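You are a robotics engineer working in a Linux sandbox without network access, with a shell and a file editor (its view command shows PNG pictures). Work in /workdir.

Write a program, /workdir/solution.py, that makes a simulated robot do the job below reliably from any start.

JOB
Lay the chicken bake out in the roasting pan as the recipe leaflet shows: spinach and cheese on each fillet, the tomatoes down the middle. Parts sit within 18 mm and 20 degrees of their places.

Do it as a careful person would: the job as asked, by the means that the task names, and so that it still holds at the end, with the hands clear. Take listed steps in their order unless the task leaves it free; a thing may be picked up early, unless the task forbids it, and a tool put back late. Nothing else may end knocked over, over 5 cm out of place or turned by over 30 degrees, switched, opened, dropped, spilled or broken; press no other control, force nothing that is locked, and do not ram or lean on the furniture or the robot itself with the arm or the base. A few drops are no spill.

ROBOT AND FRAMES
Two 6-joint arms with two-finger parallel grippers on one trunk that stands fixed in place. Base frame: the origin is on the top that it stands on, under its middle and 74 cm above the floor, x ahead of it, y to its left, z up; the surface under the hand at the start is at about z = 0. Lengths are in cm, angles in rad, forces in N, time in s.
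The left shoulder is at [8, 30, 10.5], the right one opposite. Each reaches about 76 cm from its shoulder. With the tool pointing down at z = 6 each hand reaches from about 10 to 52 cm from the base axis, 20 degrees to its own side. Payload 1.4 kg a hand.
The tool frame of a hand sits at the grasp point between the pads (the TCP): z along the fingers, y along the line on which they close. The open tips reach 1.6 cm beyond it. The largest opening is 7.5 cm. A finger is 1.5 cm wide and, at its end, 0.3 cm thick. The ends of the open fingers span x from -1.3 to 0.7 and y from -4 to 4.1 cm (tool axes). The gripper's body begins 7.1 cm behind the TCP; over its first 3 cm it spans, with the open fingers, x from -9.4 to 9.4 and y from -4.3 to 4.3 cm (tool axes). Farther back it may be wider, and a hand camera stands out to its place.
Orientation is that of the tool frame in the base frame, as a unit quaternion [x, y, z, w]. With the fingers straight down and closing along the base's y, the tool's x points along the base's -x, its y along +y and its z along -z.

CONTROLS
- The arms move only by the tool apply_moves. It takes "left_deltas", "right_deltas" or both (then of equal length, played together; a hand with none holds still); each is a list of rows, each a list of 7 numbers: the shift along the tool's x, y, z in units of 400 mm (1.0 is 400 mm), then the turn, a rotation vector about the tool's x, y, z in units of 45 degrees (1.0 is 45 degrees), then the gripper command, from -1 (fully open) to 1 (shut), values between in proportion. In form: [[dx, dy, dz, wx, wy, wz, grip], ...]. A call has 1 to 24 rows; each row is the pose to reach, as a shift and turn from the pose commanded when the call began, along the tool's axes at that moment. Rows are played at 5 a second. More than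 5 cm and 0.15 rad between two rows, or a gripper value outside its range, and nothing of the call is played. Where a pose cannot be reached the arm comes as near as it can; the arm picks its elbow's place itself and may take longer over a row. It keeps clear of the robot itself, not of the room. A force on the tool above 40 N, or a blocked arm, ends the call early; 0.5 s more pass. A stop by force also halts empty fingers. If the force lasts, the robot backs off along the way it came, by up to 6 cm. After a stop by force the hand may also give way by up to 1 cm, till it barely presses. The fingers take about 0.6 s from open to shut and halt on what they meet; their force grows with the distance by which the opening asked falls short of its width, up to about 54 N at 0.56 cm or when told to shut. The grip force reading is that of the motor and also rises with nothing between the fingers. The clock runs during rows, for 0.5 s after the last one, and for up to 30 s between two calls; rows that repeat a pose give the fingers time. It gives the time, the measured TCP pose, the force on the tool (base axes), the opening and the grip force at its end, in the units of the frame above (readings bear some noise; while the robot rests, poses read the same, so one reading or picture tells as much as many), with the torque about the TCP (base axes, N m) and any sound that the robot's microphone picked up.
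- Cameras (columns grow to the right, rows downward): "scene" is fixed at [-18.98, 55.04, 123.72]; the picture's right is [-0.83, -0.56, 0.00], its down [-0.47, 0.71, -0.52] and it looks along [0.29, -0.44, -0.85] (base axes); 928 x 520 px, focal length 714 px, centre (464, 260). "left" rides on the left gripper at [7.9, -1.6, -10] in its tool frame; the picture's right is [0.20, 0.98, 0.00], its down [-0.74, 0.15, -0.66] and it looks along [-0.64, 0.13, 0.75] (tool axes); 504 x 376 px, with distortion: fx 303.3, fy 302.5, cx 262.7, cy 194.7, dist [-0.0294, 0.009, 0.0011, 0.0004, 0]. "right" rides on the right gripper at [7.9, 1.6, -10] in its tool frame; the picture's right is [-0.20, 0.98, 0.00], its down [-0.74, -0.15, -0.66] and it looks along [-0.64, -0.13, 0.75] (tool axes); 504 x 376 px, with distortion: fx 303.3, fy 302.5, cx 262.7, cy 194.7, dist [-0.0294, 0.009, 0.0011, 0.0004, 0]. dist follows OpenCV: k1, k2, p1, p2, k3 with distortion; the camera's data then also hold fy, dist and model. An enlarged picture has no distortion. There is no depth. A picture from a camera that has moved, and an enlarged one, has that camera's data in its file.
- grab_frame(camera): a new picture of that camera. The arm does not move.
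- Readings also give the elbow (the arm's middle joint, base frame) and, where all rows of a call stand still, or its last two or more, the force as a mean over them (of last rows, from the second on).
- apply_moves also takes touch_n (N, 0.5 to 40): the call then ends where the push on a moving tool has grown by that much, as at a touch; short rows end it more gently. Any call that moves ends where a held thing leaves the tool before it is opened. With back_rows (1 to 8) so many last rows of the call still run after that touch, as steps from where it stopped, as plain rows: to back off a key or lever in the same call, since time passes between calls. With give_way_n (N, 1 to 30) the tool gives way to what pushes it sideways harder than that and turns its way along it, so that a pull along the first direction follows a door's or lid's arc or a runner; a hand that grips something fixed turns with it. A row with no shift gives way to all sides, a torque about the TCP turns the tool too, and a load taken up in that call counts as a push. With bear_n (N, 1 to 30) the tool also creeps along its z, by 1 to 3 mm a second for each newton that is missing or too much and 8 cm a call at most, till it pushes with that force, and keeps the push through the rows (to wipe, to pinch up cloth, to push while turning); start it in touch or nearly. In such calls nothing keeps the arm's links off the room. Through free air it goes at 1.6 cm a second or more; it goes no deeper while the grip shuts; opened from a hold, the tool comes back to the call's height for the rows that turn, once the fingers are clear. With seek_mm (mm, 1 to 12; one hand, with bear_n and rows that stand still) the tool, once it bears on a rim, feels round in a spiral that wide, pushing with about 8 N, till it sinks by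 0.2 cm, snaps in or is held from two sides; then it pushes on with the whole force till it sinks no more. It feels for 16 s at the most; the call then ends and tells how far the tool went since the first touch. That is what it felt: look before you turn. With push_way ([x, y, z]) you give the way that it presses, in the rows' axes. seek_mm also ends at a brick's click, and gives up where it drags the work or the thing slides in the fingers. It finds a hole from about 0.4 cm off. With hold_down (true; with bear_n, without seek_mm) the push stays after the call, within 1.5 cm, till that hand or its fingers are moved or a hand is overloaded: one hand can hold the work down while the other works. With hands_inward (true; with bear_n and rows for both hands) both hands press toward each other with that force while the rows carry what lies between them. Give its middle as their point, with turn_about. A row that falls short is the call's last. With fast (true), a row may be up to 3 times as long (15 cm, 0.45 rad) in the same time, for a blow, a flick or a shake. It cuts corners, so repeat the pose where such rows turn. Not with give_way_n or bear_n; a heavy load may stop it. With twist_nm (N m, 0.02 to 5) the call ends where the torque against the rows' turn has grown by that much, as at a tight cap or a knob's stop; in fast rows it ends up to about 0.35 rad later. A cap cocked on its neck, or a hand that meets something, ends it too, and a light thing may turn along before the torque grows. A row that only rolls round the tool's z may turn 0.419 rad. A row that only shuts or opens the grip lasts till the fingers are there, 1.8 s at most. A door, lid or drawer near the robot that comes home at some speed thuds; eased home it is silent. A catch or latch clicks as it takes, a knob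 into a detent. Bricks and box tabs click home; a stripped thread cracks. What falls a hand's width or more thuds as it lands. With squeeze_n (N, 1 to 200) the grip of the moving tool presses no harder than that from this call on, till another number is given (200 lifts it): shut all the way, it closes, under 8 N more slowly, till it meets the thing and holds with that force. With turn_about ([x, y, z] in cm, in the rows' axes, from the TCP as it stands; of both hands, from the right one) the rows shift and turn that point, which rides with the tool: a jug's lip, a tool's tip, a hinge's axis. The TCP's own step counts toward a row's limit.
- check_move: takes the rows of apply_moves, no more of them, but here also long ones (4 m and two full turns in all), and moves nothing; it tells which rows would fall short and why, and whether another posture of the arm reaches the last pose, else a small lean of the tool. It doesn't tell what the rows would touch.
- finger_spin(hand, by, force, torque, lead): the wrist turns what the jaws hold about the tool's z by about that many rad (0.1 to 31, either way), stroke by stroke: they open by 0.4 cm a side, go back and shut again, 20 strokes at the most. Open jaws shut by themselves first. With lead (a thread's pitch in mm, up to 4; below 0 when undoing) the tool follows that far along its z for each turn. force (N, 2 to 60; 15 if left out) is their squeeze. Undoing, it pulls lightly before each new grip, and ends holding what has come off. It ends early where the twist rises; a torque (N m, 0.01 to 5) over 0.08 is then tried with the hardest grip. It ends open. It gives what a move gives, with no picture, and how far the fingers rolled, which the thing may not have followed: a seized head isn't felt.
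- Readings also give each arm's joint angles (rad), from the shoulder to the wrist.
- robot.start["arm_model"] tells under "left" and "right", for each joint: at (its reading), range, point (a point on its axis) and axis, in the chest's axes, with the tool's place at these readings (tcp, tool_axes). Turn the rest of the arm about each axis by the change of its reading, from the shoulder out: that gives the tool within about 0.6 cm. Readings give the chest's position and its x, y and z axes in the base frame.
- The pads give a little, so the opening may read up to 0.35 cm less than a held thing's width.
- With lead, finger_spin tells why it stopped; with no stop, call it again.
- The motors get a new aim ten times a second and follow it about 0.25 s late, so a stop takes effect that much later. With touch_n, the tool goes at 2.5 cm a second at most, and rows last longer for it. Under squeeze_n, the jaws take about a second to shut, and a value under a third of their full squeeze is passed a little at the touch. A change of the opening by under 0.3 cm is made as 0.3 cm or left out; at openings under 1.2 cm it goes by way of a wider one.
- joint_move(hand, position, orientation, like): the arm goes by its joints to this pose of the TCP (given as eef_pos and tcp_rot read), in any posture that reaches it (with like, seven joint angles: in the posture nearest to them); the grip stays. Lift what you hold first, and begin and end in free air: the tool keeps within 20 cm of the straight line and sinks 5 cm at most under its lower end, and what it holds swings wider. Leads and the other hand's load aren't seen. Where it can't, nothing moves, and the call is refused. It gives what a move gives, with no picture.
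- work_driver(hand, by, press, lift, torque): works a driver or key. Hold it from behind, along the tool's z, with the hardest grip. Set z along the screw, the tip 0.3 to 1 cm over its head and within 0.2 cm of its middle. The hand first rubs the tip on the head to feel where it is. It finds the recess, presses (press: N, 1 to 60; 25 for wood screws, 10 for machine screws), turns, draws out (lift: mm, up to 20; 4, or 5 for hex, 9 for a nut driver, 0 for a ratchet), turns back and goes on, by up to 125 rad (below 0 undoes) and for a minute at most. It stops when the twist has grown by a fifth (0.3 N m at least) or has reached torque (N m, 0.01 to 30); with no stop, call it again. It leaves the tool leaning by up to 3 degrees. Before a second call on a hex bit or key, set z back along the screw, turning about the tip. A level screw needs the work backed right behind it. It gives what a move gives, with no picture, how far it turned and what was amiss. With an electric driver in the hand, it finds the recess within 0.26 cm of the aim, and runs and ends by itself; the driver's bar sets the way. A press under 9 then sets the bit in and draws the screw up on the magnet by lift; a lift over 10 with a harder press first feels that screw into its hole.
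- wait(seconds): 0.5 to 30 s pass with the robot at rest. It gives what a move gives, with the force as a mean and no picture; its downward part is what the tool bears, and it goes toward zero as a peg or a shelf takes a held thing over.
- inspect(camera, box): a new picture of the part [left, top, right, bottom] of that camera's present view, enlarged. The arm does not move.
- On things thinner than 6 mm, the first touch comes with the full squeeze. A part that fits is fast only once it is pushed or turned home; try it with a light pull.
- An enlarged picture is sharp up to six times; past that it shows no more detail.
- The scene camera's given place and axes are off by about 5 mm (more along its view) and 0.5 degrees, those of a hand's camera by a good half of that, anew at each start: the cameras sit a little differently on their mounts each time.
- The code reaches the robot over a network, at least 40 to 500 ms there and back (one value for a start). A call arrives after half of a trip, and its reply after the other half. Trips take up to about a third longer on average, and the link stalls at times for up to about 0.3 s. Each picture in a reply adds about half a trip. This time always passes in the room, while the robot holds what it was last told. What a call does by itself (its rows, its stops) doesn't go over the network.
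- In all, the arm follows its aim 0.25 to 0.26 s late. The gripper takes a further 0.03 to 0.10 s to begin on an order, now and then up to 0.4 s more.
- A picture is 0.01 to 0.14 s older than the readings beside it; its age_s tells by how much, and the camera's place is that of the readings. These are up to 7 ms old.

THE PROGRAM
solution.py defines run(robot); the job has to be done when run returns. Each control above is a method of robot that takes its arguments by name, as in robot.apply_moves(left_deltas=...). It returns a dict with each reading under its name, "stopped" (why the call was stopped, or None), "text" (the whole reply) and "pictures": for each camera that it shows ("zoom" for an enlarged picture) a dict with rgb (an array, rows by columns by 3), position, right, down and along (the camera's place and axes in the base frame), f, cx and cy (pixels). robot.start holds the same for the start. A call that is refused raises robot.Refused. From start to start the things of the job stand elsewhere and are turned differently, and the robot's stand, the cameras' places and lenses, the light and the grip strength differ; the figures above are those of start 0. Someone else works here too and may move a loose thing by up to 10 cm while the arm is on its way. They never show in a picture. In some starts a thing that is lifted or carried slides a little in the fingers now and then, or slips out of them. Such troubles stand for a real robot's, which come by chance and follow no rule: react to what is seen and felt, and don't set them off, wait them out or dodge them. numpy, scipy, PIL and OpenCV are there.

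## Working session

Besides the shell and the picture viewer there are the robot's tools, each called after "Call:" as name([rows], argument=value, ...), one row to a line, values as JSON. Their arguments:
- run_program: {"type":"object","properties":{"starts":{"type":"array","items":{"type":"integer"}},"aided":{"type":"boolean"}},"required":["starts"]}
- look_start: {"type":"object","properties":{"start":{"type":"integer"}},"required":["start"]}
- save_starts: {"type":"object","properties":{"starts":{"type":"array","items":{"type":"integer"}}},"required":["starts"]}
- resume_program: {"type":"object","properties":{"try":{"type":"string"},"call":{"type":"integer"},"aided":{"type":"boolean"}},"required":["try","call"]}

Start 0 reads:
time_s: 0.0
left_eef_pos: [39.95, 29.6, 13.03]
left_tcp_rot: [-0.003, 1.0, -0.005, 0.003]
left_wrist_force: [-1.1, 0.1, -0.6]
left_ft_torque: [0.01, -0.04, 0.02]
left_finger_gap: 7.5
left_grasp_force: 0.1
left_joint angles: [0.005, 0.435, 0.0, 1.272, 1.429, 1.56, 0.012]
left_elbow: [19.09, 29.91, 34.49]
right_eef_pos: [39.89, -29.67, 13.07]
right_tcp_rot: [0.004, 1.0, 0.004, 0.004]
right_wrist_force: [0.3, -0.1, 0.3]
right_ft_torque: [0.0, -0.01, 0.0]
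right_finger_gap: 7.5
right_grasp_force: 0.1
right_joint angles: [0.003, 0.433, 0.0, 1.272, 1.429, 1.562, 0.012]
right_elbow: [19.1, -29.9, 34.5]
chest position: [-0.02, -0.0, 10.49]
chest axes: [[1.0, 0.0, 0.0], [0.0, 1.0, 0.0], [0.0, 0.0, 1.0]]
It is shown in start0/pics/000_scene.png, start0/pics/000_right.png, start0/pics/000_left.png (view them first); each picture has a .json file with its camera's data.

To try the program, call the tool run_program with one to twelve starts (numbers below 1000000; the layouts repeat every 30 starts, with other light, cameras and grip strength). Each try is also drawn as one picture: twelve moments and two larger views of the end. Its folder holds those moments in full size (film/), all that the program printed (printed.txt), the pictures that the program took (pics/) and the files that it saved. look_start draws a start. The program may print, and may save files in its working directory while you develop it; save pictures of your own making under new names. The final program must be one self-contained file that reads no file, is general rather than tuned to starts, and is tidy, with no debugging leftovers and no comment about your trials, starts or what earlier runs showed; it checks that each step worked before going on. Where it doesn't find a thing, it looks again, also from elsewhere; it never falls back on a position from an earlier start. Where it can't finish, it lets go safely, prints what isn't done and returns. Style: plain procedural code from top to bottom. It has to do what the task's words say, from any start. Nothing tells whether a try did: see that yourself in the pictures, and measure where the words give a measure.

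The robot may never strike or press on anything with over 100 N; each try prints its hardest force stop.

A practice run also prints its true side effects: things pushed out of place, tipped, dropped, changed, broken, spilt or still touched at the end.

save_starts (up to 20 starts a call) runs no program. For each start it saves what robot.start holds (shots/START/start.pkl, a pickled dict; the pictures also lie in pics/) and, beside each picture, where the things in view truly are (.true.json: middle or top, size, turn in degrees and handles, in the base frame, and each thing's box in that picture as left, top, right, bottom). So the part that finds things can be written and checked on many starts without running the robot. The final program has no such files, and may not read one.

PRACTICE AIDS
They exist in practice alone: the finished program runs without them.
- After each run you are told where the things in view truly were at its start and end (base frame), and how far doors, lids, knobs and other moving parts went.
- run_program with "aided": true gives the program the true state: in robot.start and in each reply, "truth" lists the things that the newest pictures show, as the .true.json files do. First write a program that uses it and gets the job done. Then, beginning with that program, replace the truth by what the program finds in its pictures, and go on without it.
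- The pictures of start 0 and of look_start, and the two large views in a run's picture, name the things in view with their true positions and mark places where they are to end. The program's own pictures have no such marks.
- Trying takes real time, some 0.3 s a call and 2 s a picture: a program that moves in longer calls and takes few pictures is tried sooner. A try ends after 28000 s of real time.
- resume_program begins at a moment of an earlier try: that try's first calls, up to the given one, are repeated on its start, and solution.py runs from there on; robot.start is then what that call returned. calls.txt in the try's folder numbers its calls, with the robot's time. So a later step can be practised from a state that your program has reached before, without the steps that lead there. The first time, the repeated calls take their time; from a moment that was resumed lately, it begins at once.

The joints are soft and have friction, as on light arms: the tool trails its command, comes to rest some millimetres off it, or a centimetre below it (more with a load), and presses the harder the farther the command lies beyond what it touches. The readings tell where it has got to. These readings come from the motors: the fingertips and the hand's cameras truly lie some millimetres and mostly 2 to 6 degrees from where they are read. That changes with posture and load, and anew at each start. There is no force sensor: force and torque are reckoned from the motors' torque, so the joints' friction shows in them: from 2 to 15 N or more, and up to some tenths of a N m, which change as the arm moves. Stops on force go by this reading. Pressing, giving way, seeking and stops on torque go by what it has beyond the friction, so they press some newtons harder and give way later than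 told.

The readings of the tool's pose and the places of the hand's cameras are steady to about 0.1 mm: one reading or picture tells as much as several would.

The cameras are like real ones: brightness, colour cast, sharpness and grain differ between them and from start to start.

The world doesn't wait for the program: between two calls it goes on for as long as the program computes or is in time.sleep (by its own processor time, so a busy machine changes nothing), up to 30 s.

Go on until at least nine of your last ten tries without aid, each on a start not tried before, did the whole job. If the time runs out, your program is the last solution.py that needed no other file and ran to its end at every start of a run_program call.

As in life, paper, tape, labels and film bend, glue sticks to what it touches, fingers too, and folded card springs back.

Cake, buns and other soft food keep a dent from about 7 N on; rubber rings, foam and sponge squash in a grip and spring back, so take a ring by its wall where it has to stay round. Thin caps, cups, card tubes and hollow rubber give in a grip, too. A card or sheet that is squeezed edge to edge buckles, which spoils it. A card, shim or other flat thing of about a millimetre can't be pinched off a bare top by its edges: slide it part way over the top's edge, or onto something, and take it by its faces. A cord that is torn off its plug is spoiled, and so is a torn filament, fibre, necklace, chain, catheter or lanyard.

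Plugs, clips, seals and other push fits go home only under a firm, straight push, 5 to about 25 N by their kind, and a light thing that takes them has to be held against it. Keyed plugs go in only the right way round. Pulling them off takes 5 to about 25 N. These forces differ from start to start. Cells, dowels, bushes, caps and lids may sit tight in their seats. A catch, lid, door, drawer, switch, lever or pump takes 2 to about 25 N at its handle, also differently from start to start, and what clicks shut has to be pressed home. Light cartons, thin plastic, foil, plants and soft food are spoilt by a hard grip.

```bash
cd /workdir; ls -laR . | head -50; cat start0/pics/*.json; nproc; free -g; python3 -c "import cv2,scipy,numpy;print(cv2.__version__,scipy.__version__,numpy.__version__)"
```

```text
.:
total 16
drwxr-xr-x  4 agent agent 4096 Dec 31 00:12 .
drwxr-xr-x 22 root  root  4096 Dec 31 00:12 ..
drwxr-xr-x  2 agent agent 4096 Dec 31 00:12 pics
drwxr-xr-x  3 agent agent 4096 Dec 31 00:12 start0

./pics:
total 8
drwxr-xr-x 2 agent agent 4096 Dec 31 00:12 .
drwxr-xr-x 4 agent agent 4096 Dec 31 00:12 ..

./start0:
total 12
drwxr-xr-x 3 agent agent 4096 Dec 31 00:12 .
drwxr-xr-x 4 agent agent 4096 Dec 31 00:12 ..
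drwxr-xr-x 2 agent agent 4096 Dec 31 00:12 pics

./start0/pics:
total 1288
drwxr-xr-x 2 agent agent   4096 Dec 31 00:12 .
drwxr-xr-x 3 agent agent   4096 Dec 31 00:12 ..
-rw-r--r-- 1 agent agent    272 Jan  1  1970 000_left.json
-rw-r--r-- 1 agent agent 279157 Jan  1  1970 000_left.png
-rw-r--r-- 1 agent agent    274 Jan  1  1970 000_right.json
-rw-r--r-- 1 agent agent 265569 Jan  1  1970 000_right.png
-rw-r--r-- 1 agent agent    197 Jan  1  1970 000_scene.json
-rw-r--r-- 1 agent agent 749304 Jan  1  1970 000_scene.png
{"position": [32.05, 28.1, 23.02], "right": [-0.2096, 0.9777, -0.0116], "down": [0.7331, 0.1651, 0.6599], "along": [0.6471, 0.1298, -0.7513], "f": 303.3, "cx": 262.7, "cy": 194.7, "fy": 302.5, "dist": [-0.0294, 0.009, 0.0011, 0.0004, 0], "model": "radial", "age_s": 0.017}{"position": [32.14, -28.15, 23.05], "right": [0.2122, 0.9772, 0.0104], "down": [0.7329, -0.1663, 0.6596], "along": [0.6464, -0.1323, -0.7514], "f": 303.3, "cx": 262.7, "cy": 194.7, "fy": 302.5, "dist": [-0.0294, 0.009, 0.0011, 0.0004, 0], "model": "radial", "age_s": 0.046}{"position": [-18.98, 55.04, 123.72], "right": [-0.8319, -0.555, 0.0], "down": [-0.4728, 0.7087, -0.5236], "along": [0.2906, -0.4356, -0.8519], "f": 714.3, "cx": 464.0, "cy": 260.0, "age_s": 0.043}2
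               total        used        free      shared  buff/cache   available
Mem:               3           0           3           0           0           3
Swap:              0           0           0
4.12.0 1.16.1 2.3.5
```

View /workdir/start0/pics/000_scene.png

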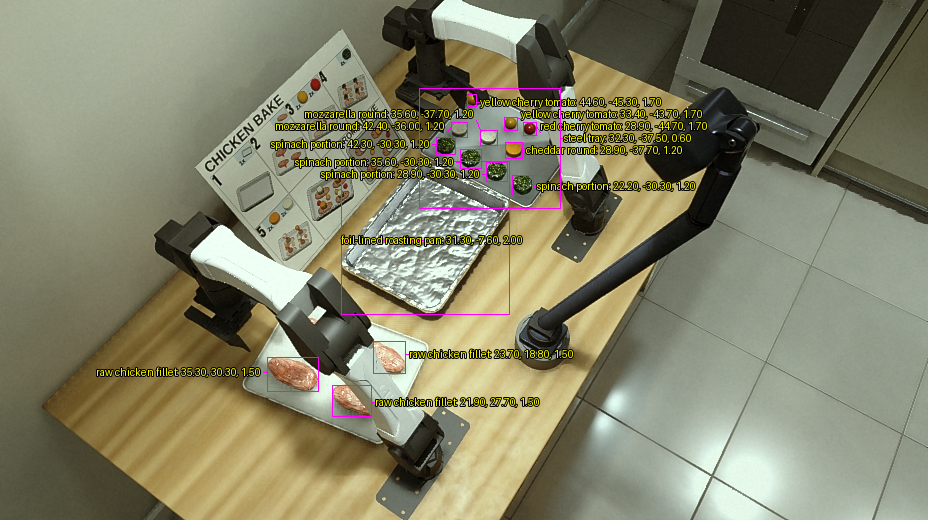

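View /workdir/start0/pics/000_right.png

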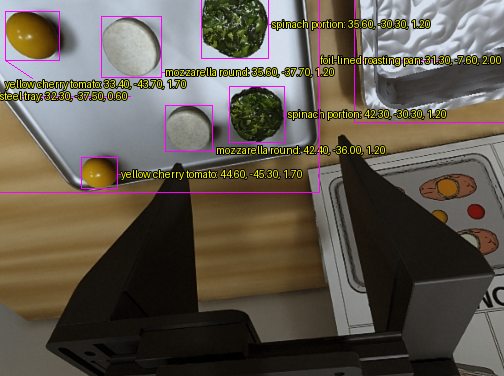

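View /workdir/start0/pics/000_left.png

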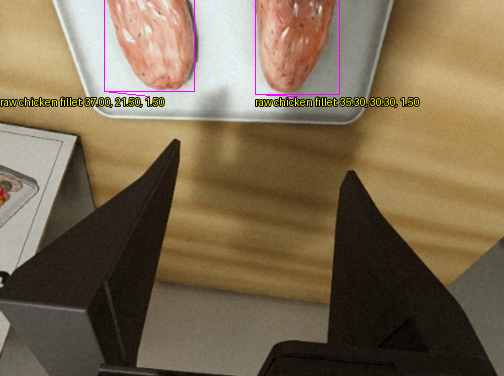

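Call:
save_starts(starts=[0,1,2,3,4,5,6,7,8,9,10,11,12,13,14,15,16,17,18,19])

```text
shots/0: start.pkl, pics/000_scene.true.json, pics/000_right.true.json, pics/000_left.true.json
shots/1: start.pkl, pics/000_scene.true.json, pics/000_right.true.json, pics/000_left.true.json
shots/2: start.pkl, pics/000_scene.true.json, pics/000_right.true.json, pics/000_left.true.json
shots/3: start.pkl, pics/000_scene.true.json, pics/000_right.true.json, pics/000_left.true.json
shots/4: start.pkl, pics/000_scene.true.json, pics/000_right.true.json, pics/000_left.true.json
shots/5: start.pkl, pics/000_scene.true.json, pics/000_right.true.json, pics/000_left.true.json
shots/6: start.pkl, pics/000_scene.true.json, pics/000_right.true.json, pics/000_left.true.json
shots/7: start.pkl, pics/000_scene.true.json, pics/000_right.true.json, pics/000_left.true.json
shots/8: start.pkl, pics/000_scene.true.json, pics/000_right.true.json, pics/000_left.true.json
shots/9: start.pkl, pics/000_scene.true.json, pics/000_right.true.json, pics/000_left.true.json
shots/10: start.pkl, pics/000_scene.true.json, pics/000_right.true.json, pics/000_left.true.json
shots/11: start.pkl, pics/000_scene.true.json, pics/000_right.true.json, pics/000_left.true.json
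shots/12: start.pkl, pics/000_scene.true.json, pics/000_right.true.json, pics/000_left.true.json
shots/13: start.pkl, pics/000_scene.true.json, pics/000_right.true.json, pics/000_left.true.json
shots/14: start.pkl, pics/000_scene.true.json, pics/000_right.true.json, pics/000_left.true.json
shots/15: start.pkl, pics/000_scene.true.json, pics/000_right.true.json, pics/000_left.true.json
shots/16: start.pkl, pics/000_scene.true.json, pics/000_right.true.json, pics/000_left.true.json
shots/17: start.pkl, pics/000_scene.true.json, pics/000_right.true.json, pics/000_left.true.json
shots/18: start.pkl, pics/000_scene.true.json, pics/000_right.true.json, pics/000_left.true.json
shots/19: start.pkl, pics/000_scene.true.json, pics/000_right.true.json, pics/000_left.true.json
```

Call:
look_start(start=1)

```text
time_s: 0.0
left_eef_pos: [39.94, 29.65, 13.24]
left_tcp_rot: [-0.004, 1.0, -0.005, 0.004]
left_wrist_force: [0.2, -0.4, 0.0]
left_ft_torque: [0.0, 0.0, 0.04]
left_finger_gap: 7.51
left_grasp_force: 0.0
left_joint angles: [0.005, 0.435, 0.0, 1.264, 1.436, 1.562, 0.012]
left_elbow: [19.09, 29.91, 34.5]
right_eef_pos: [39.93, -29.67, 13.07]
right_tcp_rot: [0.004, 1.0, 0.003, 0.003]
right_wrist_force: [0.0, 0.3, 0.0]
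right_ft_torque: [-0.01, -0.02, -0.03]
right_finger_gap: 7.51
right_grasp_force: 0.0
right_joint angles: [0.005, 0.433, 0.0, 1.272, 1.429, 1.564, 0.014]
right_elbow: [19.08, -29.89, 34.51]
chest position: [-0.0, 0.01, 10.48]
chest axes: [[1.0, 0.0, 0.0], [0.0, 1.0, 0.0], [0.0, 0.0, 1.0]]
pictures: runs/002_start1/pics/000_scene.png, runs/002_start1/pics/000_right.png, runs/002_start1/pics/000_left.png
```

```bash
cd /workdir; ls -R shots/0 runs; cat shots/0/pics/000_scene.true.json; echo; cat shots/1/pics/000_scene.true.json; python3 -c "
import pickle
d=pickle.load(open('shots/0/start.pkl','rb'))
for k,v in d.items():
    if k=='pictures':
        for c,p in v.items(): print(c,{a:(b if a!='rgb' else b.shape) for a,b in p.items()})
    else: print(k,repr(v))
"
```

```text
runs:
002_start1

runs/002_start1:
pics

runs/002_start1/pics:
000_left.json
000_left.png
000_right.json
000_right.png
000_scene.json
000_scene.png

shots/0:
pics
start.pkl

shots/0/pics:
000_left.json
000_left.png
000_left.true.json
000_right.json
000_right.png
000_right.true.json
000_scene.json
000_scene.png
000_scene.true.json
{"time_s": 0.0, "things": [{"name": "foil-lined roasting pan", "centre": [31.3, -7.6, 2.0], "size": [31.0, 23.0, 4.0], "yaw": -87.0, "tilt": 0, "foot_top_z": [0.0, 4.0], "box": [341, 161, 509, 314]}, {"name": "raw chicken fillet", "centre": [35.3, 30.3, 1.5], "size": [10.2, 4.8, 2.2], "yaw": 7.0, "tilt": 0, "foot_top_z": [0.4, 2.6], "box": [267, 357, 318, 391]}, {"name": "spinach portion", "centre": [42.3, -30.3, 1.2], "size": [4.2, 4.2, 1.6], "yaw": -90.0, "tilt": 0, "foot_top_z": [0.4, 2.0], "box": [436, 137, 455, 154]}, {"name": "mozzarella round", "centre": [42.4, -36.0, 1.2], "size": [3.7, 3.7, 1.5], "yaw": -93.0, "tilt": 0, "foot_top_z": [0.4, 1.9], "box": [451, 122, 467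, 137]}, {"name": "red cherry tomato", "centre": [28.9, -44.7, 1.7], "size": [2.9, 2.9, 2.6], "yaw": -90.0, "tilt": 0, "foot_top_z": [0.4, 3.0], "box": [523, 122, 536, 135]}, {"name": "raw chicken fillet", "centre": [37.0, 21.5, 1.5], "size": [10.2, 4.8, 2.2], "yaw": -165.0, "tilt": 0, "foot_top_z": [0.4, 2.6]}, {"name": "spinach portion", "centre": [35.6, -30.3, 1.2], "size": [4.2, 4.2, 1.6], "yaw": -40.0, "tilt": 0, "foot_top_z": [0.4, 2.0], "box": [460, 149, 481, 168]}, {"name": "cheddar round", "centre": [28.9, -37.7, 1.2], "size": [3.7, 3.7, 1.5], "yaw": -90.0, "tilt": 0, "foot_top_z": [0.4, 1.9], "box": [505, 142, 522, 158]}, {"name": "yellow cherry tomato", "centre": [44.6, -45.3, 1.7], "size": [2.9, 2.9, 2.6], "yaw": -38.0, "tilt": 0, "foot_top_z": [0.4, 3.0], "box": [467, 94, 476, 106]}, {"name": "raw chicken fillet", "centre": [21.9, 27.7, 1.5], "size": [10.2, 4.8, 2.2], "yaw": 15.0, "tilt": 0, "foot_top_z": [0.4, 2.6], "box": [332, 385, 371, 416]}, {"name": "spinach portion", "centre": [28.9, -30.3, 1.2], "size": [4.2, 4.2, 1.6], "yaw": 10.0, "tilt": 0, "foot_top_z": [0.4, 2.0], "box": [486, 162, 507, 181]}, {"name": "yellow cherry tomato", "centre": [33.4, -43.7, 1.7], "size": [2.9, 2.9, 2.6], "yaw": 11.0, "tilt": 0, "foot_top_z": [0.4, 3.0], "box": [504, 117, 517, 130]}, {"name": "raw chicken fillet", "centre": [23.7, 18.8, 1.5], "size": [10.2, 4.8, 2.2], "yaw": -173.0, "tilt": 0, "foot_top_z": [0.4, 2.6], "box": [373, 341, 405, 373]}, {"name": "spinach portion", "centre": [22.2, -30.3, 1.2], "size": [4.2, 4.2, 1.6], "yaw": 60.0, "tilt": 0, "foot_top_z": [0.4, 2.0], "box": [512, 175, 533, 195]}, {"name": "mozzarella round", "centre": [35.6, -37.7, 1.2], "size": [3.7, 3.7, 1.5], "yaw": -90.0, "tilt": 0, "foot_top_z": [0.4, 1.9], "box": [480, 130, 497, 145]},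 {"name": "steel tray", "centre": [32.3, -37.5, 0.6], "size": [24.0, 29.0, 1.1], "yaw": -90.0, "tilt": 0, "foot_top_z": [0.0, 1.1], "box": [419, 88, 560, 208]}]}
{"time_s": 0.0, "things": [{"name": "foil-lined roasting pan", "centre": [39.5, 1.6, 2.0], "size": [31.0, 23.0, 4.0], "yaw": -90.0, "tilt": 0, "foot_top_z": [0.0, 4.0], "box": [418, 172, 589, 294]}, {"name": "raw chicken fillet", "centre": [42.8, 35.8, 1.5], "size": [10.2, 4.8, 2.2], "yaw": -8.0, "tilt": 0, "foot_top_z": [0.4, 2.6], "box": [414, 131, 457, 151]}, {"name": "spinach portion", "centre": [47.3, -20.3, 1.2], "size": [4.2, 4.2, 1.6], "yaw": -90.0, "tilt": 0, "foot_top_z": [0.4, 2.0], "box": [584, 299, 608, 319]}, {"name": "mozzarella round", "centre": [47.3, -27.7, 1.2], "size": [3.7, 3.7, 1.5], "yaw": -90.0, "tilt": 0, "foot_top_z": [0.4, 1.9], "box": [610, 326, 631, 347]}, {"name": "red cherry tomato", "centre": [33.9, -34.7, 1.7], "size": [2.9, 2.9, 2.6], "yaw": -90.0, "tilt": 0, "foot_top_z": [0.4, 3.0], "box": [573, 388, 591, 406]}, {"name": "raw chicken fillet", "centre": [42.2, 26.8, 1.5], "size": [10.2, 4.8, 2.2], "yaw": -180.0, "tilt": 0, "foot_top_z": [0.4, 2.6], "box": [431, 152, 474, 176]}, {"name": "spinach portion", "centre": [40.6, -20.3, 1.2], "size": [4.2, 4.2, 1.6], "yaw": -40.0, "tilt": 0, "foot_top_z": [0.4, 2.0], "box": [554, 310, 578, 333]}, {"name": "cheddar round", "centre": [33.9, -27.7, 1.2], "size": [3.7, 3.7, 1.5], "yaw": -90.0, "tilt": 0, "foot_top_z": [0.4, 1.9], "box": [548, 357, 569, 378]}, {"name": "yellow cherry tomato", "centre": [47.5, -36.5, 1.7], "size": [2.9, 2.9, 2.6], "yaw": 56.0, "tilt": 0, "foot_top_z": [0.4, 3.0], "box": [644, 363, 661, 380]}, {"name": "raw chicken fillet", "centre": [29.2, 36.7, 1.5], "size": [10.2, 4.8, 2.2], "yaw": 0.0, "tilt": 0, "foot_top_z":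 [0.4, 2.6], "box": [358, 146, 402, 169]}, {"name": "spinach portion", "centre": [33.9, -20.3, 1.2], "size": [4.2, 4.2, 1.6], "yaw": 10.0, "tilt": 0, "foot_top_z": [0.4, 2.0], "box": [524, 324, 549, 348]}, {"name": "cheddar round", "centre": [15.7, -25.5, 0.8], "size": [3.7, 3.7, 1.5], "yaw": -109.0, "tilt": 0, "foot_top_z": [0.0, 1.5], "box": [465, 395, 472, 413]}, {"name": "yellow cherry tomato", "centre": [40.8, -33.6, 1.7], "size": [2.9, 2.9, 2.6], "yaw": 77.0, "tilt": 0, "foot_top_z": [0.4, 3.0], "box": [603, 367, 620, 383]}, {"name": "raw chicken fillet", "centre": [28.6, 27.7, 1.5], "size": [10.2, 4.8, 2.2], "yaw": 172.0, "tilt": 0, "foot_top_z": [0.4, 2.6], "box": [372, 170, 418, 193]}, {"name": "spinach portion", "centre": [26.9, -23.6, 1.2], "size": [4.2, 4.2, 1.6], "yaw": 36.0, "tilt": 0, "foot_top_z": [0.4, 2.0], "box": [500, 354, 525, 378]}, {"name": "mozzarella round", "centre": [42.0, -26.8, 1.2], "size": [3.7, 3.7, 1.5], "yaw": 97.0, "tilt": 0, "foot_top_z": [0.4, 1.9], "box": [583, 334, 604, 355]}]}stopped None
text 'time_s: 0.0\nleft_eef_pos: [39.95, 29.6, 13.03]\nleft_tcp_rot: [-0.003, 1.0, -0.005, 0.003]\nleft_wrist_force: [-1.1, 0.1, -0.6]\nleft_ft_torque: [0.01, -0.04, 0.02]\nleft_finger_gap: 7.5\nleft_grasp_force: 0.1\nleft_joint angles: [0.005, 0.435, 0.0, 1.272, 1.429, 1.56, 0.012]\nleft_elbow: [19.09, 29.91, 34.49]\nright_eef_pos: [39.89, -29.67, 13.07]\nright_tcp_rot: [0.004, 1.0, 0.004, 0.004]\nright_wrist_force: [0.3, -0.1, 0.3]\nright_ft_torque: [0.0, -0.01, 0.0]\nright_finger_gap: 7.5\nright_grasp_force: 0.1\nright_joint angles: [0.003, 0.433, 0.0, 1.272, 1.429, 1.562, 0.012]\nright_elbow: [19.1, -29.9, 34.5]\nchest position: [-0.02, -0.0, 10.49]\nchest axes: [[1.0, 0.0, 0.0], [0.0, 1.0, 0.0], [0.0, 0.0, 1.0]]'
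time_s 0.0
left_eef_pos [39.95, 29.6, 13.03]
left_tcp_rot [-0.003, 1.0, -0.005, 0.003]
left_wrist_force [-1.1, 0.1, -0.6]
left_ft_torque [0.01, -0.04, 0.02]
left_finger_gap 7.5
left_grasp_force 0.1
left_joint angles [0.005, 0.435, 0.0, 1.272, 1.429, 1.56, 0.012]
left_elbow [19.09, 29.91, 34.49]
right_eef_pos [39.89, -29.67, 13.07]
right_tcp_rot [0.004, 1.0, 0.004, 0.004]
right_wrist_force [0.3, -0.1, 0.3]
right_ft_torque [0.0, -0.01, 0.0]
right_finger_gap 7.5
right_grasp_force 0.1
right_joint angles [0.003, 0.433, 0.0, 1.272, 1.429, 1.562, 0.012]
right_elbow [19.1, -29.9, 34.5]
chest position [-0.02, -0.0, 10.49]
chest axes [[1.0, 0.0, 0.0], [0.0, 1.0, 0.0], [0.0, 0.0, 1.0]]
scene {'position': array([-18.98,  55.04, 123.72]), 'right': array([-0.8319, -0.555 ,  0.    ]), 'down': array([-0.4728,  0.7087, -0.5236]), 'along': array([ 0.2906, -0.4356, -0.8519]), 'f': 714.3, 'cx': 464.0, 'cy': 260.0, 'age_s': 0.043, 'rgb': (520, 928, 3)}
right {'position': array([ 32.14, -28.15,  23.05]), 'right': array([0.2122, 0.9772, 0.0104]), 'down': array([ 0.7329, -0.1663,  0.6596]), 'along': array([ 0.6464, -0.1323, -0.7514]), 'f': 303.3, 'cx': 262.7, 'cy': 194.7, 'fy': 302.5, 'dist': array([-0.0294,  0.009 ,  0.0011,  0.0004,  0.    ]), 'model': 'radial', 'age_s': 0.046, 'rgb': (376, 504, 3)}
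left {'position': array([32.05, 28.1 , 23.02]), 'right': array([-0.2096,  0.9777, -0.0116]), 'down': array([0.7331, 0.1651, 0.6599]), 'along': array([ 0.6471,  0.1298, -0.7513]), 'f': 303.3, 'cx': 262.7, 'cy': 194.7, 'fy': 302.5, 'dist': array([-0.0294,  0.009 ,  0.0011,  0.0004,  0.    ]), 'model': 'radial', 'age_s': 0.017, 'rgb': (376, 504, 3)}
arm_model {'left': {'at': [0.00524, 0.43424, 0.0, 1.27182, 1.4289, 1.5598, 0.01292], 'range': [[-2.58309, 3.01942], [-1.53589, 2.05949], [0.0, 0.0], [0.03491, 3.05433], [-1.53589, 1.53589], [0.03491, 3.10669], [-2.05949, 2.05949]], 'point': [[6.0, 30.0, -4.09], [8.0, 29.99, 0.0], [8.0, 29.99, 0.0], [19.11, 29.93, 23.95], [44.19, 29.8, 26.59], [48.19, 29.78, 19.22], [44.26, 29.76, 15.66]], 'axis': [[0.0, 0.0, -1.0], [0.0052, 1.0, 0.0], [0.0, 0.0, 0.0], [0.0052, 1.0, 0.0], [0.0052, 1.0, 0.0], [1.0, -0.0052, 0.0065], [-0.0065, 0.011, 0.9999]], 'slides': [False, False, False, False, False, False, False], 'tcp': [39.95, 29.58, 2.54], 'tool_axes': [[-1.0, -0.0077, -0.0064], [-0.0077, 0.9999, -0.0111], [0.0065, -0.011, -0.9999]]}, 'right': {'at': [0.00401, 0.43267, 0.0, 1.27304, 1.4296, 1.5619, 0.01257], 'range': [[-2.58309, 3.01942], [-1.53589, 2.05949], [0.0, 0.0], [0.03491, 3.05433], [-1.53589, 1.53589], [0.03491, 3.10669], [-2.05949, 2.05949]], 'point': [[6.0, -30.0, -4.09], [8.0, -29.99, 0.0], [8.0, -29.99, 0.0], [19.07, -29.94, 23.97], [44.15, -29.84, 26.63], [48.15, -29.83, 19.25], [44.22, -29.81, 15.7]], 'axis': [[0.0, 0.0, 1.0], [-0.0041, 1.0, 0.0], [0.0, 0.0, 0.0], [-0.0041, 1.0, 0.0], [-0.0041, 1.0, 0.0], [-1.0, -0.0041, -0.0064], [0.0063, 0.0089, -0.9999]], 'slides': [False, False, False, False, False, False, False], 'tcp': [39.9, -29.66, 2.57], 'tool_axes': [[-0.9999, 0.0086, -0.0063], [0.0085, 0.9999, 0.009], [0.0063, 0.0089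, -0.9999]]}}
```

View /workdir/runs/002_start1/pics/000_scene.png

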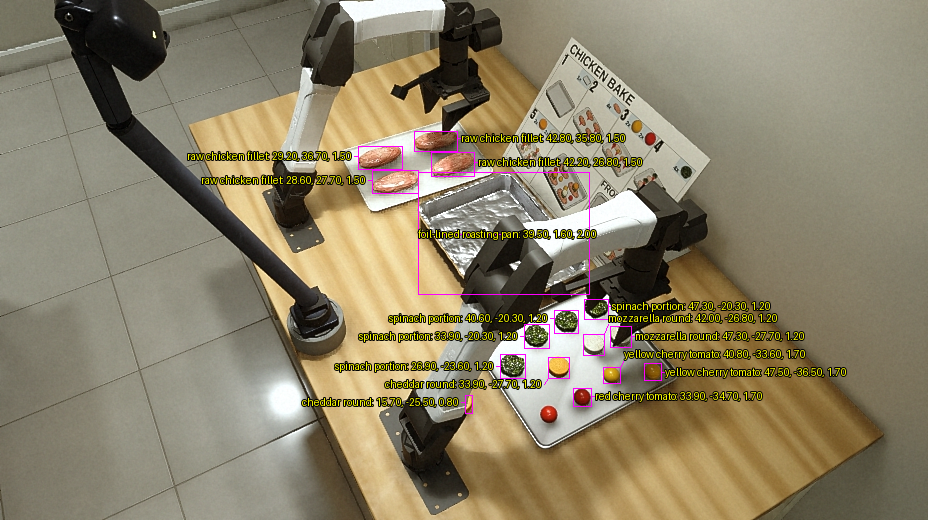

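```bash
cd /workdir; mkdir -p dev; cat > dev/sheet.py <<'E'
import cv2,numpy as np,sys
def sheet(files,out,cols=2,scale=1.0,labels=None):
    ims=[]
    for i,f in enumerate(files):
        im=cv2.imread(f) if isinstance(f,str) else f.copy()
        if scale!=1: im=cv2.resize(im,None,fx=scale,fy=scale,interpolation=cv2.INTER_AREA if scale<1 else cv2.INTER_CUBIC)
        if labels: cv2.putText(im,str(labels[i]),(5,20),0,0.6,(0,255,255),2)
        ims.append(im)
    h=max(i.shape[0] for i in ims);w=max(i.shape[1] for i in ims)
    rows=(len(ims)+cols-1)//cols
    S=np.zeros((rows*h,cols*w,3),np.uint8)
    for k,im in enumerate(ims):
        S[k//cols*h:k//cols*h+im.shape[0],k%cols*w:k%cols*w+im.shape[1]]=im
    cv2.imwrite(out,S)
E
python3 -c "
import sys;sys.path.insert(0,'dev')
from sheet import *
for k in range(3):
    s=[i for i in range(2+6*k,8+6*k)]
    sheet([f'shots/{i}/pics/000_scene.png' for i in s],f'dev/s{k}.png',2,1,s)
"
python3 - <<'E'
import json,pickle
for i in range(20):
    d=pickle.load(open(f'shots/{i}/start.pkl','rb'))
    T={}
    for c in ['scene','left','right']:
        for t in json.load(open(f'shots/{i}/pics/000_{c}.true.json'))['things']:
            T[(t['name'],tuple(t['centre']))]=t
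    print(i,d['pictures']['scene']['position'],d['pictures']['scene']['f'],d['left_eef_pos'],d['right_eef_pos'],d['chest position'])
    for k in sorted(T): 
        if 'pan' in k[0] or 'tray' in k[0] or T[k]['foot_top_z'][0]!=0.4 or k[0] not in ('raw chicken fillet','spinach portion','mozzarella round','cheddar round','red cherry tomato','yellow cherry tomato'): print('    ',k,T[k]['size'],T[k]['yaw'],T[k]['foot_top_z'])
    from collections import Counter
    print('   ',dict(Counter((k[0].split()[0] if 'raw' not in k[0] else 'fillet',tuple(T[k]['size'])) for k in T if 'pan' not in k[0] and 'tray' not in k[0])))
E
```

```text
0 [-18.98  55.04 123.72] 714.3 [39.95, 29.6, 13.03] [39.89, -29.67, 13.07] [-0.02, -0.0, 10.49]
     ('foil-lined roasting pan', (31.3, -7.6, 2.0)) [31.0, 23.0, 4.0] -87.0 [0.0, 4.0]
     ('steel tray', (32.3, -37.5, 0.6)) [24.0, 29.0, 1.1] -90.0 [0.0, 1.1]
    {('fillet', (10.2, 4.8, 2.2)): 4, ('spinach', (4.2, 4.2, 1.6)): 4, ('mozzarella', (3.7, 3.7, 1.5)): 2, ('red', (2.9, 2.9, 2.6)): 1, ('cheddar', (3.7, 3.7, 1.5)): 1, ('yellow', (2.9, 2.9, 2.6)): 2}
1 [-13.2  -76.67 109.43] 714.3 [39.94, 29.65, 13.24] [39.93, -29.67, 13.07] [-0.0, 0.01, 10.48]
     ('cheddar round', (15.7, -25.5, 0.8)) [3.7, 3.7, 1.5] -109.0 [0.0, 1.5]
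     ('foil-lined roasting pan', (39.5, 1.6, 2.0)) [31.0, 23.0, 4.0] -90.0 [0.0, 4.0]
    {('fillet', (10.2, 4.8, 2.2)): 4, ('spinach', (4.2, 4.2, 1.6)): 4, ('mozzarella', (3.7, 3.7, 1.5)): 2, ('red', (2.9, 2.9, 2.6)): 1, ('cheddar', (3.7, 3.7, 1.5)): 2, ('yellow', (2.9, 2.9, 2.6)): 2}
2 [-5.48 56.06 89.56] 557.5 [39.99, 29.67, 13.27] [39.95, -29.63, 13.06] [-0.01, 0.01, 10.5]
     ('cheddar round', (13.4, -37.1, 0.8)) [3.7, 3.7, 1.5] -103.0 [0.0, 1.5]
     ('foil-lined roasting pan', (28.9, 1.6, 2.0)) [31.0, 23.0, 4.0] -7.0 [0.0, 4.0]
    {('fillet', (10.2, 4.8, 2.2)): 4, ('spinach', (4.2, 4.2, 1.6)): 4, ('mozzarella', (3.7, 3.7, 1.5)): 2, ('red', (2.9, 2.9, 2.6)): 1, ('cheddar', (3.7, 3.7, 1.5)): 2, ('yellow', (2.9, 2.9, 2.6)): 2}
3 [-50.4  -77.37 145.  ] 714.3 [39.95, 29.66, 13.19] [39.93, -29.7, 13.05] [-0.01, 0.01, 10.53]
     ('foil-lined roasting pan', (33.3, -3.2, 2.0)) [31.0, 23.0, 4.0] -91.0 [0.0, 4.0]
    {('fillet', (10.2, 4.8, 2.2)): 4, ('spinach', (4.2, 4.2, 1.6)): 4, ('mozzarella', (3.7, 3.7, 1.5)): 2, ('red', (2.9, 2.9, 2.6)): 1, ('cheddar', (3.7, 3.7, 1.5)): 2, ('yellow', (2.9, 2.9, 2.6)): 2}
4 [-21.26  77.84  62.01] 625.8 [39.94, 29.7, 11.72] [40.06, -29.7, 13.08] [-0.01, -0.0, 10.5]
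     ('cheddar round', (13.6, -17.7, 0.8)) [3.7, 3.7, 1.5] -172.0 [0.0, 1.5]
     ('foil-lined roasting pan', (36.8, 13.9, 2.0)) [31.0, 23.0, 4.0] -86.0 [0.0, 4.0]
    {('fillet', (10.2, 4.8, 2.2)): 4, ('spinach', (4.2, 4.2, 1.6)): 4, ('mozzarella', (3.7, 3.7, 1.5)): 2, ('red', (2.9, 2.9, 2.6)): 1, ('cheddar', (3.7, 3.7, 1.5)): 2, ('yellow', (2.9, 2.9, 2.6)): 2}
5 [  1.66   3.12 107.67] 714.3 [39.91, 29.66, 13.46] [39.97, -29.64, 13.05] [-0.01, 0.0, 10.49]
     ('cheddar round', (17.8, -29.2, 0.8)) [3.7, 3.7, 1.5] -80.0 [0.0, 1.5]
     ('foil-lined roasting pan', (38.4, 2.7, 2.0)) [31.0, 23.0, 4.0] -94.0 [0.0, 4.0]
    {('fillet', (10.2, 4.8, 2.2)): 4, ('spinach', (4.2, 4.2, 1.6)): 4, ('mozzarella', (3.7, 3.7, 1.5)): 2, ('red', (2.9, 2.9, 2.6)): 1, ('cheddar', (3.7, 3.7, 1.5)): 2, ('yellow', (2.9, 2.9, 2.6)): 2}
6 [-17.69  75.86 102.75] 714.3 [39.91, 29.67, 13.27] [39.95, -29.66, 13.05] [-0.0, 0.01, 10.5]
     ('cheddar round', (18.5, -37.6, 0.8)) [3.7, 3.7, 1.5] -8.0 [0.0, 1.5]
     ('foil-lined roasting pan', (28.9, -2.5, 2.0)) [31.0, 23.0, 4.0] -173.0 [0.0, 4.0]
    {('fillet', (10.2, 4.8, 2.2)): 4, ('spinach', (4.2, 4.2, 1.6)): 4, ('mozzarella', (3.7, 3.7, 1.5)): 2, ('red', (2.9, 2.9, 2.6)): 1, ('cheddar', (3.7, 3.7, 1.5)): 2, ('yellow', (2.9, 2.9, 2.6)): 2}
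7 [-62.44 -94.82 122.56] 714.3 [39.93, 29.66, 13.65] [39.95, -29.78, 13.06] [0.01, 0.0, 10.49]
     ('foil-lined roasting pan', (36.4, 3.2, 2.0)) [31.0, 23.0, 4.0] -97.0 [0.0, 4.0]
     ('red cherry tomato', (15.7, -34.4, 1.3)) [2.9, 2.9, 2.6] 51.0 [0.0, 2.6]
    {('fillet', (10.2, 4.8, 2.2)): 4, ('spinach', (4.2, 4.2, 1.6)): 3, ('mozzarella', (3.7, 3.7, 1.5)): 2, ('red', (2.9, 2.9, 2.6)): 2, ('cheddar', (3.7, 3.7, 1.5)): 2, ('yellow', (2.9, 2.9, 2.6)): 2}
8 [-11.57   6.26 141.32] 714.3 [40.04, 29.66, 13.09] [39.95, -29.7, 13.04] [0.01, 0.01, 10.49]
     ('cheddar round', (12.1, -15.7, 0.8)) [3.7, 3.7, 1.5] -108.0 [0.0, 1.5]
     ('foil-lined roasting pan', (36.8, 23.8, 2.0)) [31.0, 23.0, 4.0] -92.0 [0.0, 4.0]
    {('fillet', (10.2, 4.8, 2.2)): 4, ('spinach', (4.2, 4.2, 1.6)): 4, ('mozzarella', (3.7, 3.7, 1.5)): 2, ('red', (2.9, 2.9, 2.6)): 1, ('cheddar', (3.7, 3.7, 1.5)): 2, ('yellow', (2.9, 2.9, 2.6)): 2}
9 [  2.14 -31.    94.08] 493.0 [39.97, 29.68, 12.99] [39.95, -29.67, 13.05] [-0.02, 0.0, 10.51]
     ('cheddar round', (11.8, -5.1, 0.8)) [3.7, 3.7, 1.5] 69.0 [0.0, 1.5]
     ('foil-lined roasting pan', (35.2, 24.1, 2.0)) [31.0, 23.0, 4.0] -89.0 [0.0, 4.0]
    {('fillet', (10.2, 4.8, 2.2)): 4, ('spinach', (4.2, 4.2, 1.6)): 4, ('mozzarella', (3.7, 3.7, 1.5)): 2, ('red', (2.9, 2.9, 2.6)): 1, ('cheddar', (3.7, 3.7, 1.5)): 2, ('yellow', (2.9, 2.9, 2.6)): 2}
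10 [ -47.47 -122.92  108.76] 714.3 [39.95, 29.62, 13.5] [39.71, -29.69, 13.18] [0.01, -0.02, 10.5]
     ('cheddar round', (16.0, -25.7, 0.8)) [3.7, 3.7, 1.5] -106.0 [0.0, 1.5]
     ('foil-lined roasting pan', (33.0, 4.0, 2.0)) [31.0, 23.0, 4.0] -99.0 [0.0, 4.0]
     ('yellow cherry tomato', (53.7, -37.6, 1.3)) [2.9, 2.9, 2.6] 12.0 [0.0, 2.6]
    {('fillet', (10.2, 4.8, 2.2)): 4, ('spinach', (4.2, 4.2, 1.6)): 4, ('mozzarella', (3.7, 3.7, 1.5)): 2, ('red', (2.9, 2.9, 2.6)): 1, ('cheddar', (3.7, 3.7, 1.5)): 2, ('yellow', (2.9, 2.9, 2.6)): 2}
11 [-32.37  64.65 110.66] 714.3 [39.98, 29.64, 13.01] [40.0, -29.78, 13.05] [-0.0, -0.02, 10.49]
     ('cheddar round', (15.1, -28.7, 0.8)) [3.7, 3.7, 1.5] -158.0 [0.0, 1.5]
     ('foil-lined roasting pan', (35.3, 1.9, 2.0)) [31.0, 23.0, 4.0] -91.0 [0.0, 4.0]
    {('fillet', (10.2, 4.8, 2.2)): 4, ('spinach', (4.2, 4.2, 1.6)): 4, ('mozzarella', (3.7, 3.7, 1.5)): 2, ('red', (2.9, 2.9, 2.6)): 1, ('cheddar', (3.7, 3.7, 1.5)): 2, ('yellow', (2.9, 2.9, 2.6)): 2}
12 [-8.55  1.17 63.33] 385.6 [39.93, 29.62, 12.46] [39.94, -29.69, 13.06] [0.01, 0.01, 10.5]
     ('cheddar round', (10.6, -17.6, 0.8)) [3.7, 3.7, 1.5] -148.0 [0.0, 1.5]
     ('foil-lined roasting pan', (32.9, 14.2, 2.0)) [31.0, 23.0, 4.0] -84.0 [0.0, 4.0]
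    {('fillet', (10.2, 4.8, 2.2)): 3, ('spinach', (4.2, 4.2, 1.6)): 4, ('mozzarella', (3.7, 3.7, 1.5)): 2, ('red', (2.9, 2.9, 2.6)): 2, ('cheddar', (3.7, 3.7, 1.5)): 2, ('yellow', (2.9, 2.9, 2.6)): 2}
13 [-36.24  69.04 104.17] 714.3 [39.99, 29.63, 12.18] [39.99, -29.67, 13.09] [0.0, 0.01, 10.51]
     ('foil-lined roasting pan', (31.6, -2.0, 2.0)) [31.0, 23.0, 4.0] -23.0 [0.0, 4.0]
    {('fillet', (10.2, 4.8, 2.2)): 4, ('spinach', (4.2, 4.2, 1.6)): 4, ('mozzarella', (3.7, 3.7, 1.5)): 2, ('red', (2.9, 2.9, 2.6)): 1, ('cheddar', (3.7, 3.7, 1.5)): 2, ('yellow', (2.9, 2.9, 2.6)): 2}
14 [-17.63 -89.31 148.71] 714.3 [39.97, 29.61, 13.05] [39.94, -29.72, 13.08] [0.01, 0.01, 10.5]
     ('foil-lined roasting pan', (36.4, 3.2, 2.0)) [31.0, 23.0, 4.0] -90.0 [0.0, 4.0]
    {('fillet', (10.2, 4.8, 2.2)): 4, ('spinach', (4.2, 4.2, 1.6)): 4, ('mozzarella', (3.7, 3.7, 1.5)): 2, ('red', (2.9, 2.9, 2.6)): 1, ('cheddar', (3.7, 3.7, 1.5)): 2, ('yellow', (2.9, 2.9, 2.6)): 2}
15 [ -37.74 -101.63  120.47] 714.3 [39.96, 29.63, 11.18] [39.92, -29.71, 13.06] [0.01, 0.01, 10.5]
     ('cheddar round', (11.7, -16.0, 0.8)) [3.7, 3.7, 1.5] 47.0 [0.0, 1.5]
     ('foil-lined roasting pan', (38.7, 12.5, 2.0)) [31.0, 23.0, 4.0] -93.0 [0.0, 4.0]
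    {('fillet', (10.2, 4.8, 2.2)): 4, ('spinach', (4.2, 4.2, 1.6)): 3, ('mozzarella', (3.7, 3.7, 1.5)): 2, ('red', (2.9, 2.9, 2.6)): 2, ('cheddar', (3.7, 3.7, 1.5)): 2, ('yellow', (2.9, 2.9, 2.6)): 2}
16 [ -1.19   6.64 106.  ] 714.3 [39.95, 29.67, 12.03] [39.69, -29.67, 12.98] [-0.0, 0.01, 10.5]
     ('cheddar round', (17.1, -25.9, 0.8)) [3.7, 3.7, 1.5] 132.0 [0.0, 1.5]
     ('foil-lined roasting pan', (37.3, 3.0, 2.0)) [31.0, 23.0, 4.0] -90.0 [0.0, 4.0]
    {('fillet', (10.2, 4.8, 2.2)): 3, ('spinach', (4.2, 4.2, 1.6)): 4, ('mozzarella', (3.7, 3.7, 1.5)): 2, ('red', (2.9, 2.9, 2.6)): 2, ('cheddar', (3.7, 3.7, 1.5)): 2, ('yellow', (2.9, 2.9, 2.6)): 2}
17 [  4.82  24.8  110.75] 627.9 [39.99, 29.65, 13.03] [40.02, -29.65, 13.06] [0.01, -0.0, 10.5]
     ('cheddar round', (12.2, -13.6, 0.8)) [3.7, 3.7, 1.5] -160.0 [0.0, 1.5]
     ('foil-lined roasting pan', (35.3, 23.3, 2.0)) [31.0, 23.0, 4.0] -90.0 [0.0, 4.0]
    {('fillet', (10.2, 4.8, 2.2)): 4, ('spinach', (4.2, 4.2, 1.6)): 4, ('mozzarella', (3.7, 3.7, 1.5)): 2, ('red', (2.9, 2.9, 2.6)): 1, ('cheddar', (3.7, 3.7, 1.5)): 2, ('yellow', (2.9, 2.9, 2.6)): 2}
18 [ -3.48  30.75 141.17] 679.7 [39.99, 29.65, 13.05] [39.91, -29.65, 13.09] [-0.01, 0.01, 10.51]
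     ('cheddar round', (20.3, -22.1, 0.8)) [3.7, 3.7, 1.5] 87.0 [0.0, 1.5]
     ('foil-lined roasting pan', (36.9, 8.5, 2.0)) [31.0, 23.0, 4.0] -89.0 [0.0, 4.0]
     ('red cherry tomato', (17.7, -27.8, 1.3)) [2.9, 2.9, 2.6] -154.0 [0.0, 2.6]
    {('fillet', (10.2, 4.8, 2.2)): 3, ('spinach', (4.2, 4.2, 1.6)): 4, ('mozzarella', (3.7, 3.7, 1.5)): 2, ('red', (2.9, 2.9, 2.6)): 2, ('cheddar', (3.7, 3.7, 1.5)): 2, ('yellow', (2.9, 2.9, 2.6)): 2}
19 [-10.81 -61.02  78.1 ] 593.8 [39.93, 29.67, 12.99] [39.94, -29.73, 13.05] [0.01, 0.02, 10.52]
     ('cheddar round', (14.2, -33.7, 0.8)) [3.7, 3.7, 1.5] 108.0 [0.0, 1.5]
     ('foil-lined roasting pan', (36.0, 2.3, 2.0)) [31.0, 23.0, 4.0] -87.0 [0.0, 4.0]
    {('fillet', (10.2, 4.8, 2.2)): 4, ('spinach', (4.2, 4.2, 1.6)): 4, ('mozzarella', (3.7, 3.7, 1.5)): 2, ('red', (2.9, 2.9, 2.6)): 1, ('cheddar', (3.7, 3.7, 1.5)): 2, ('yellow', (2.9, 2.9, 2.6)): 2}
```

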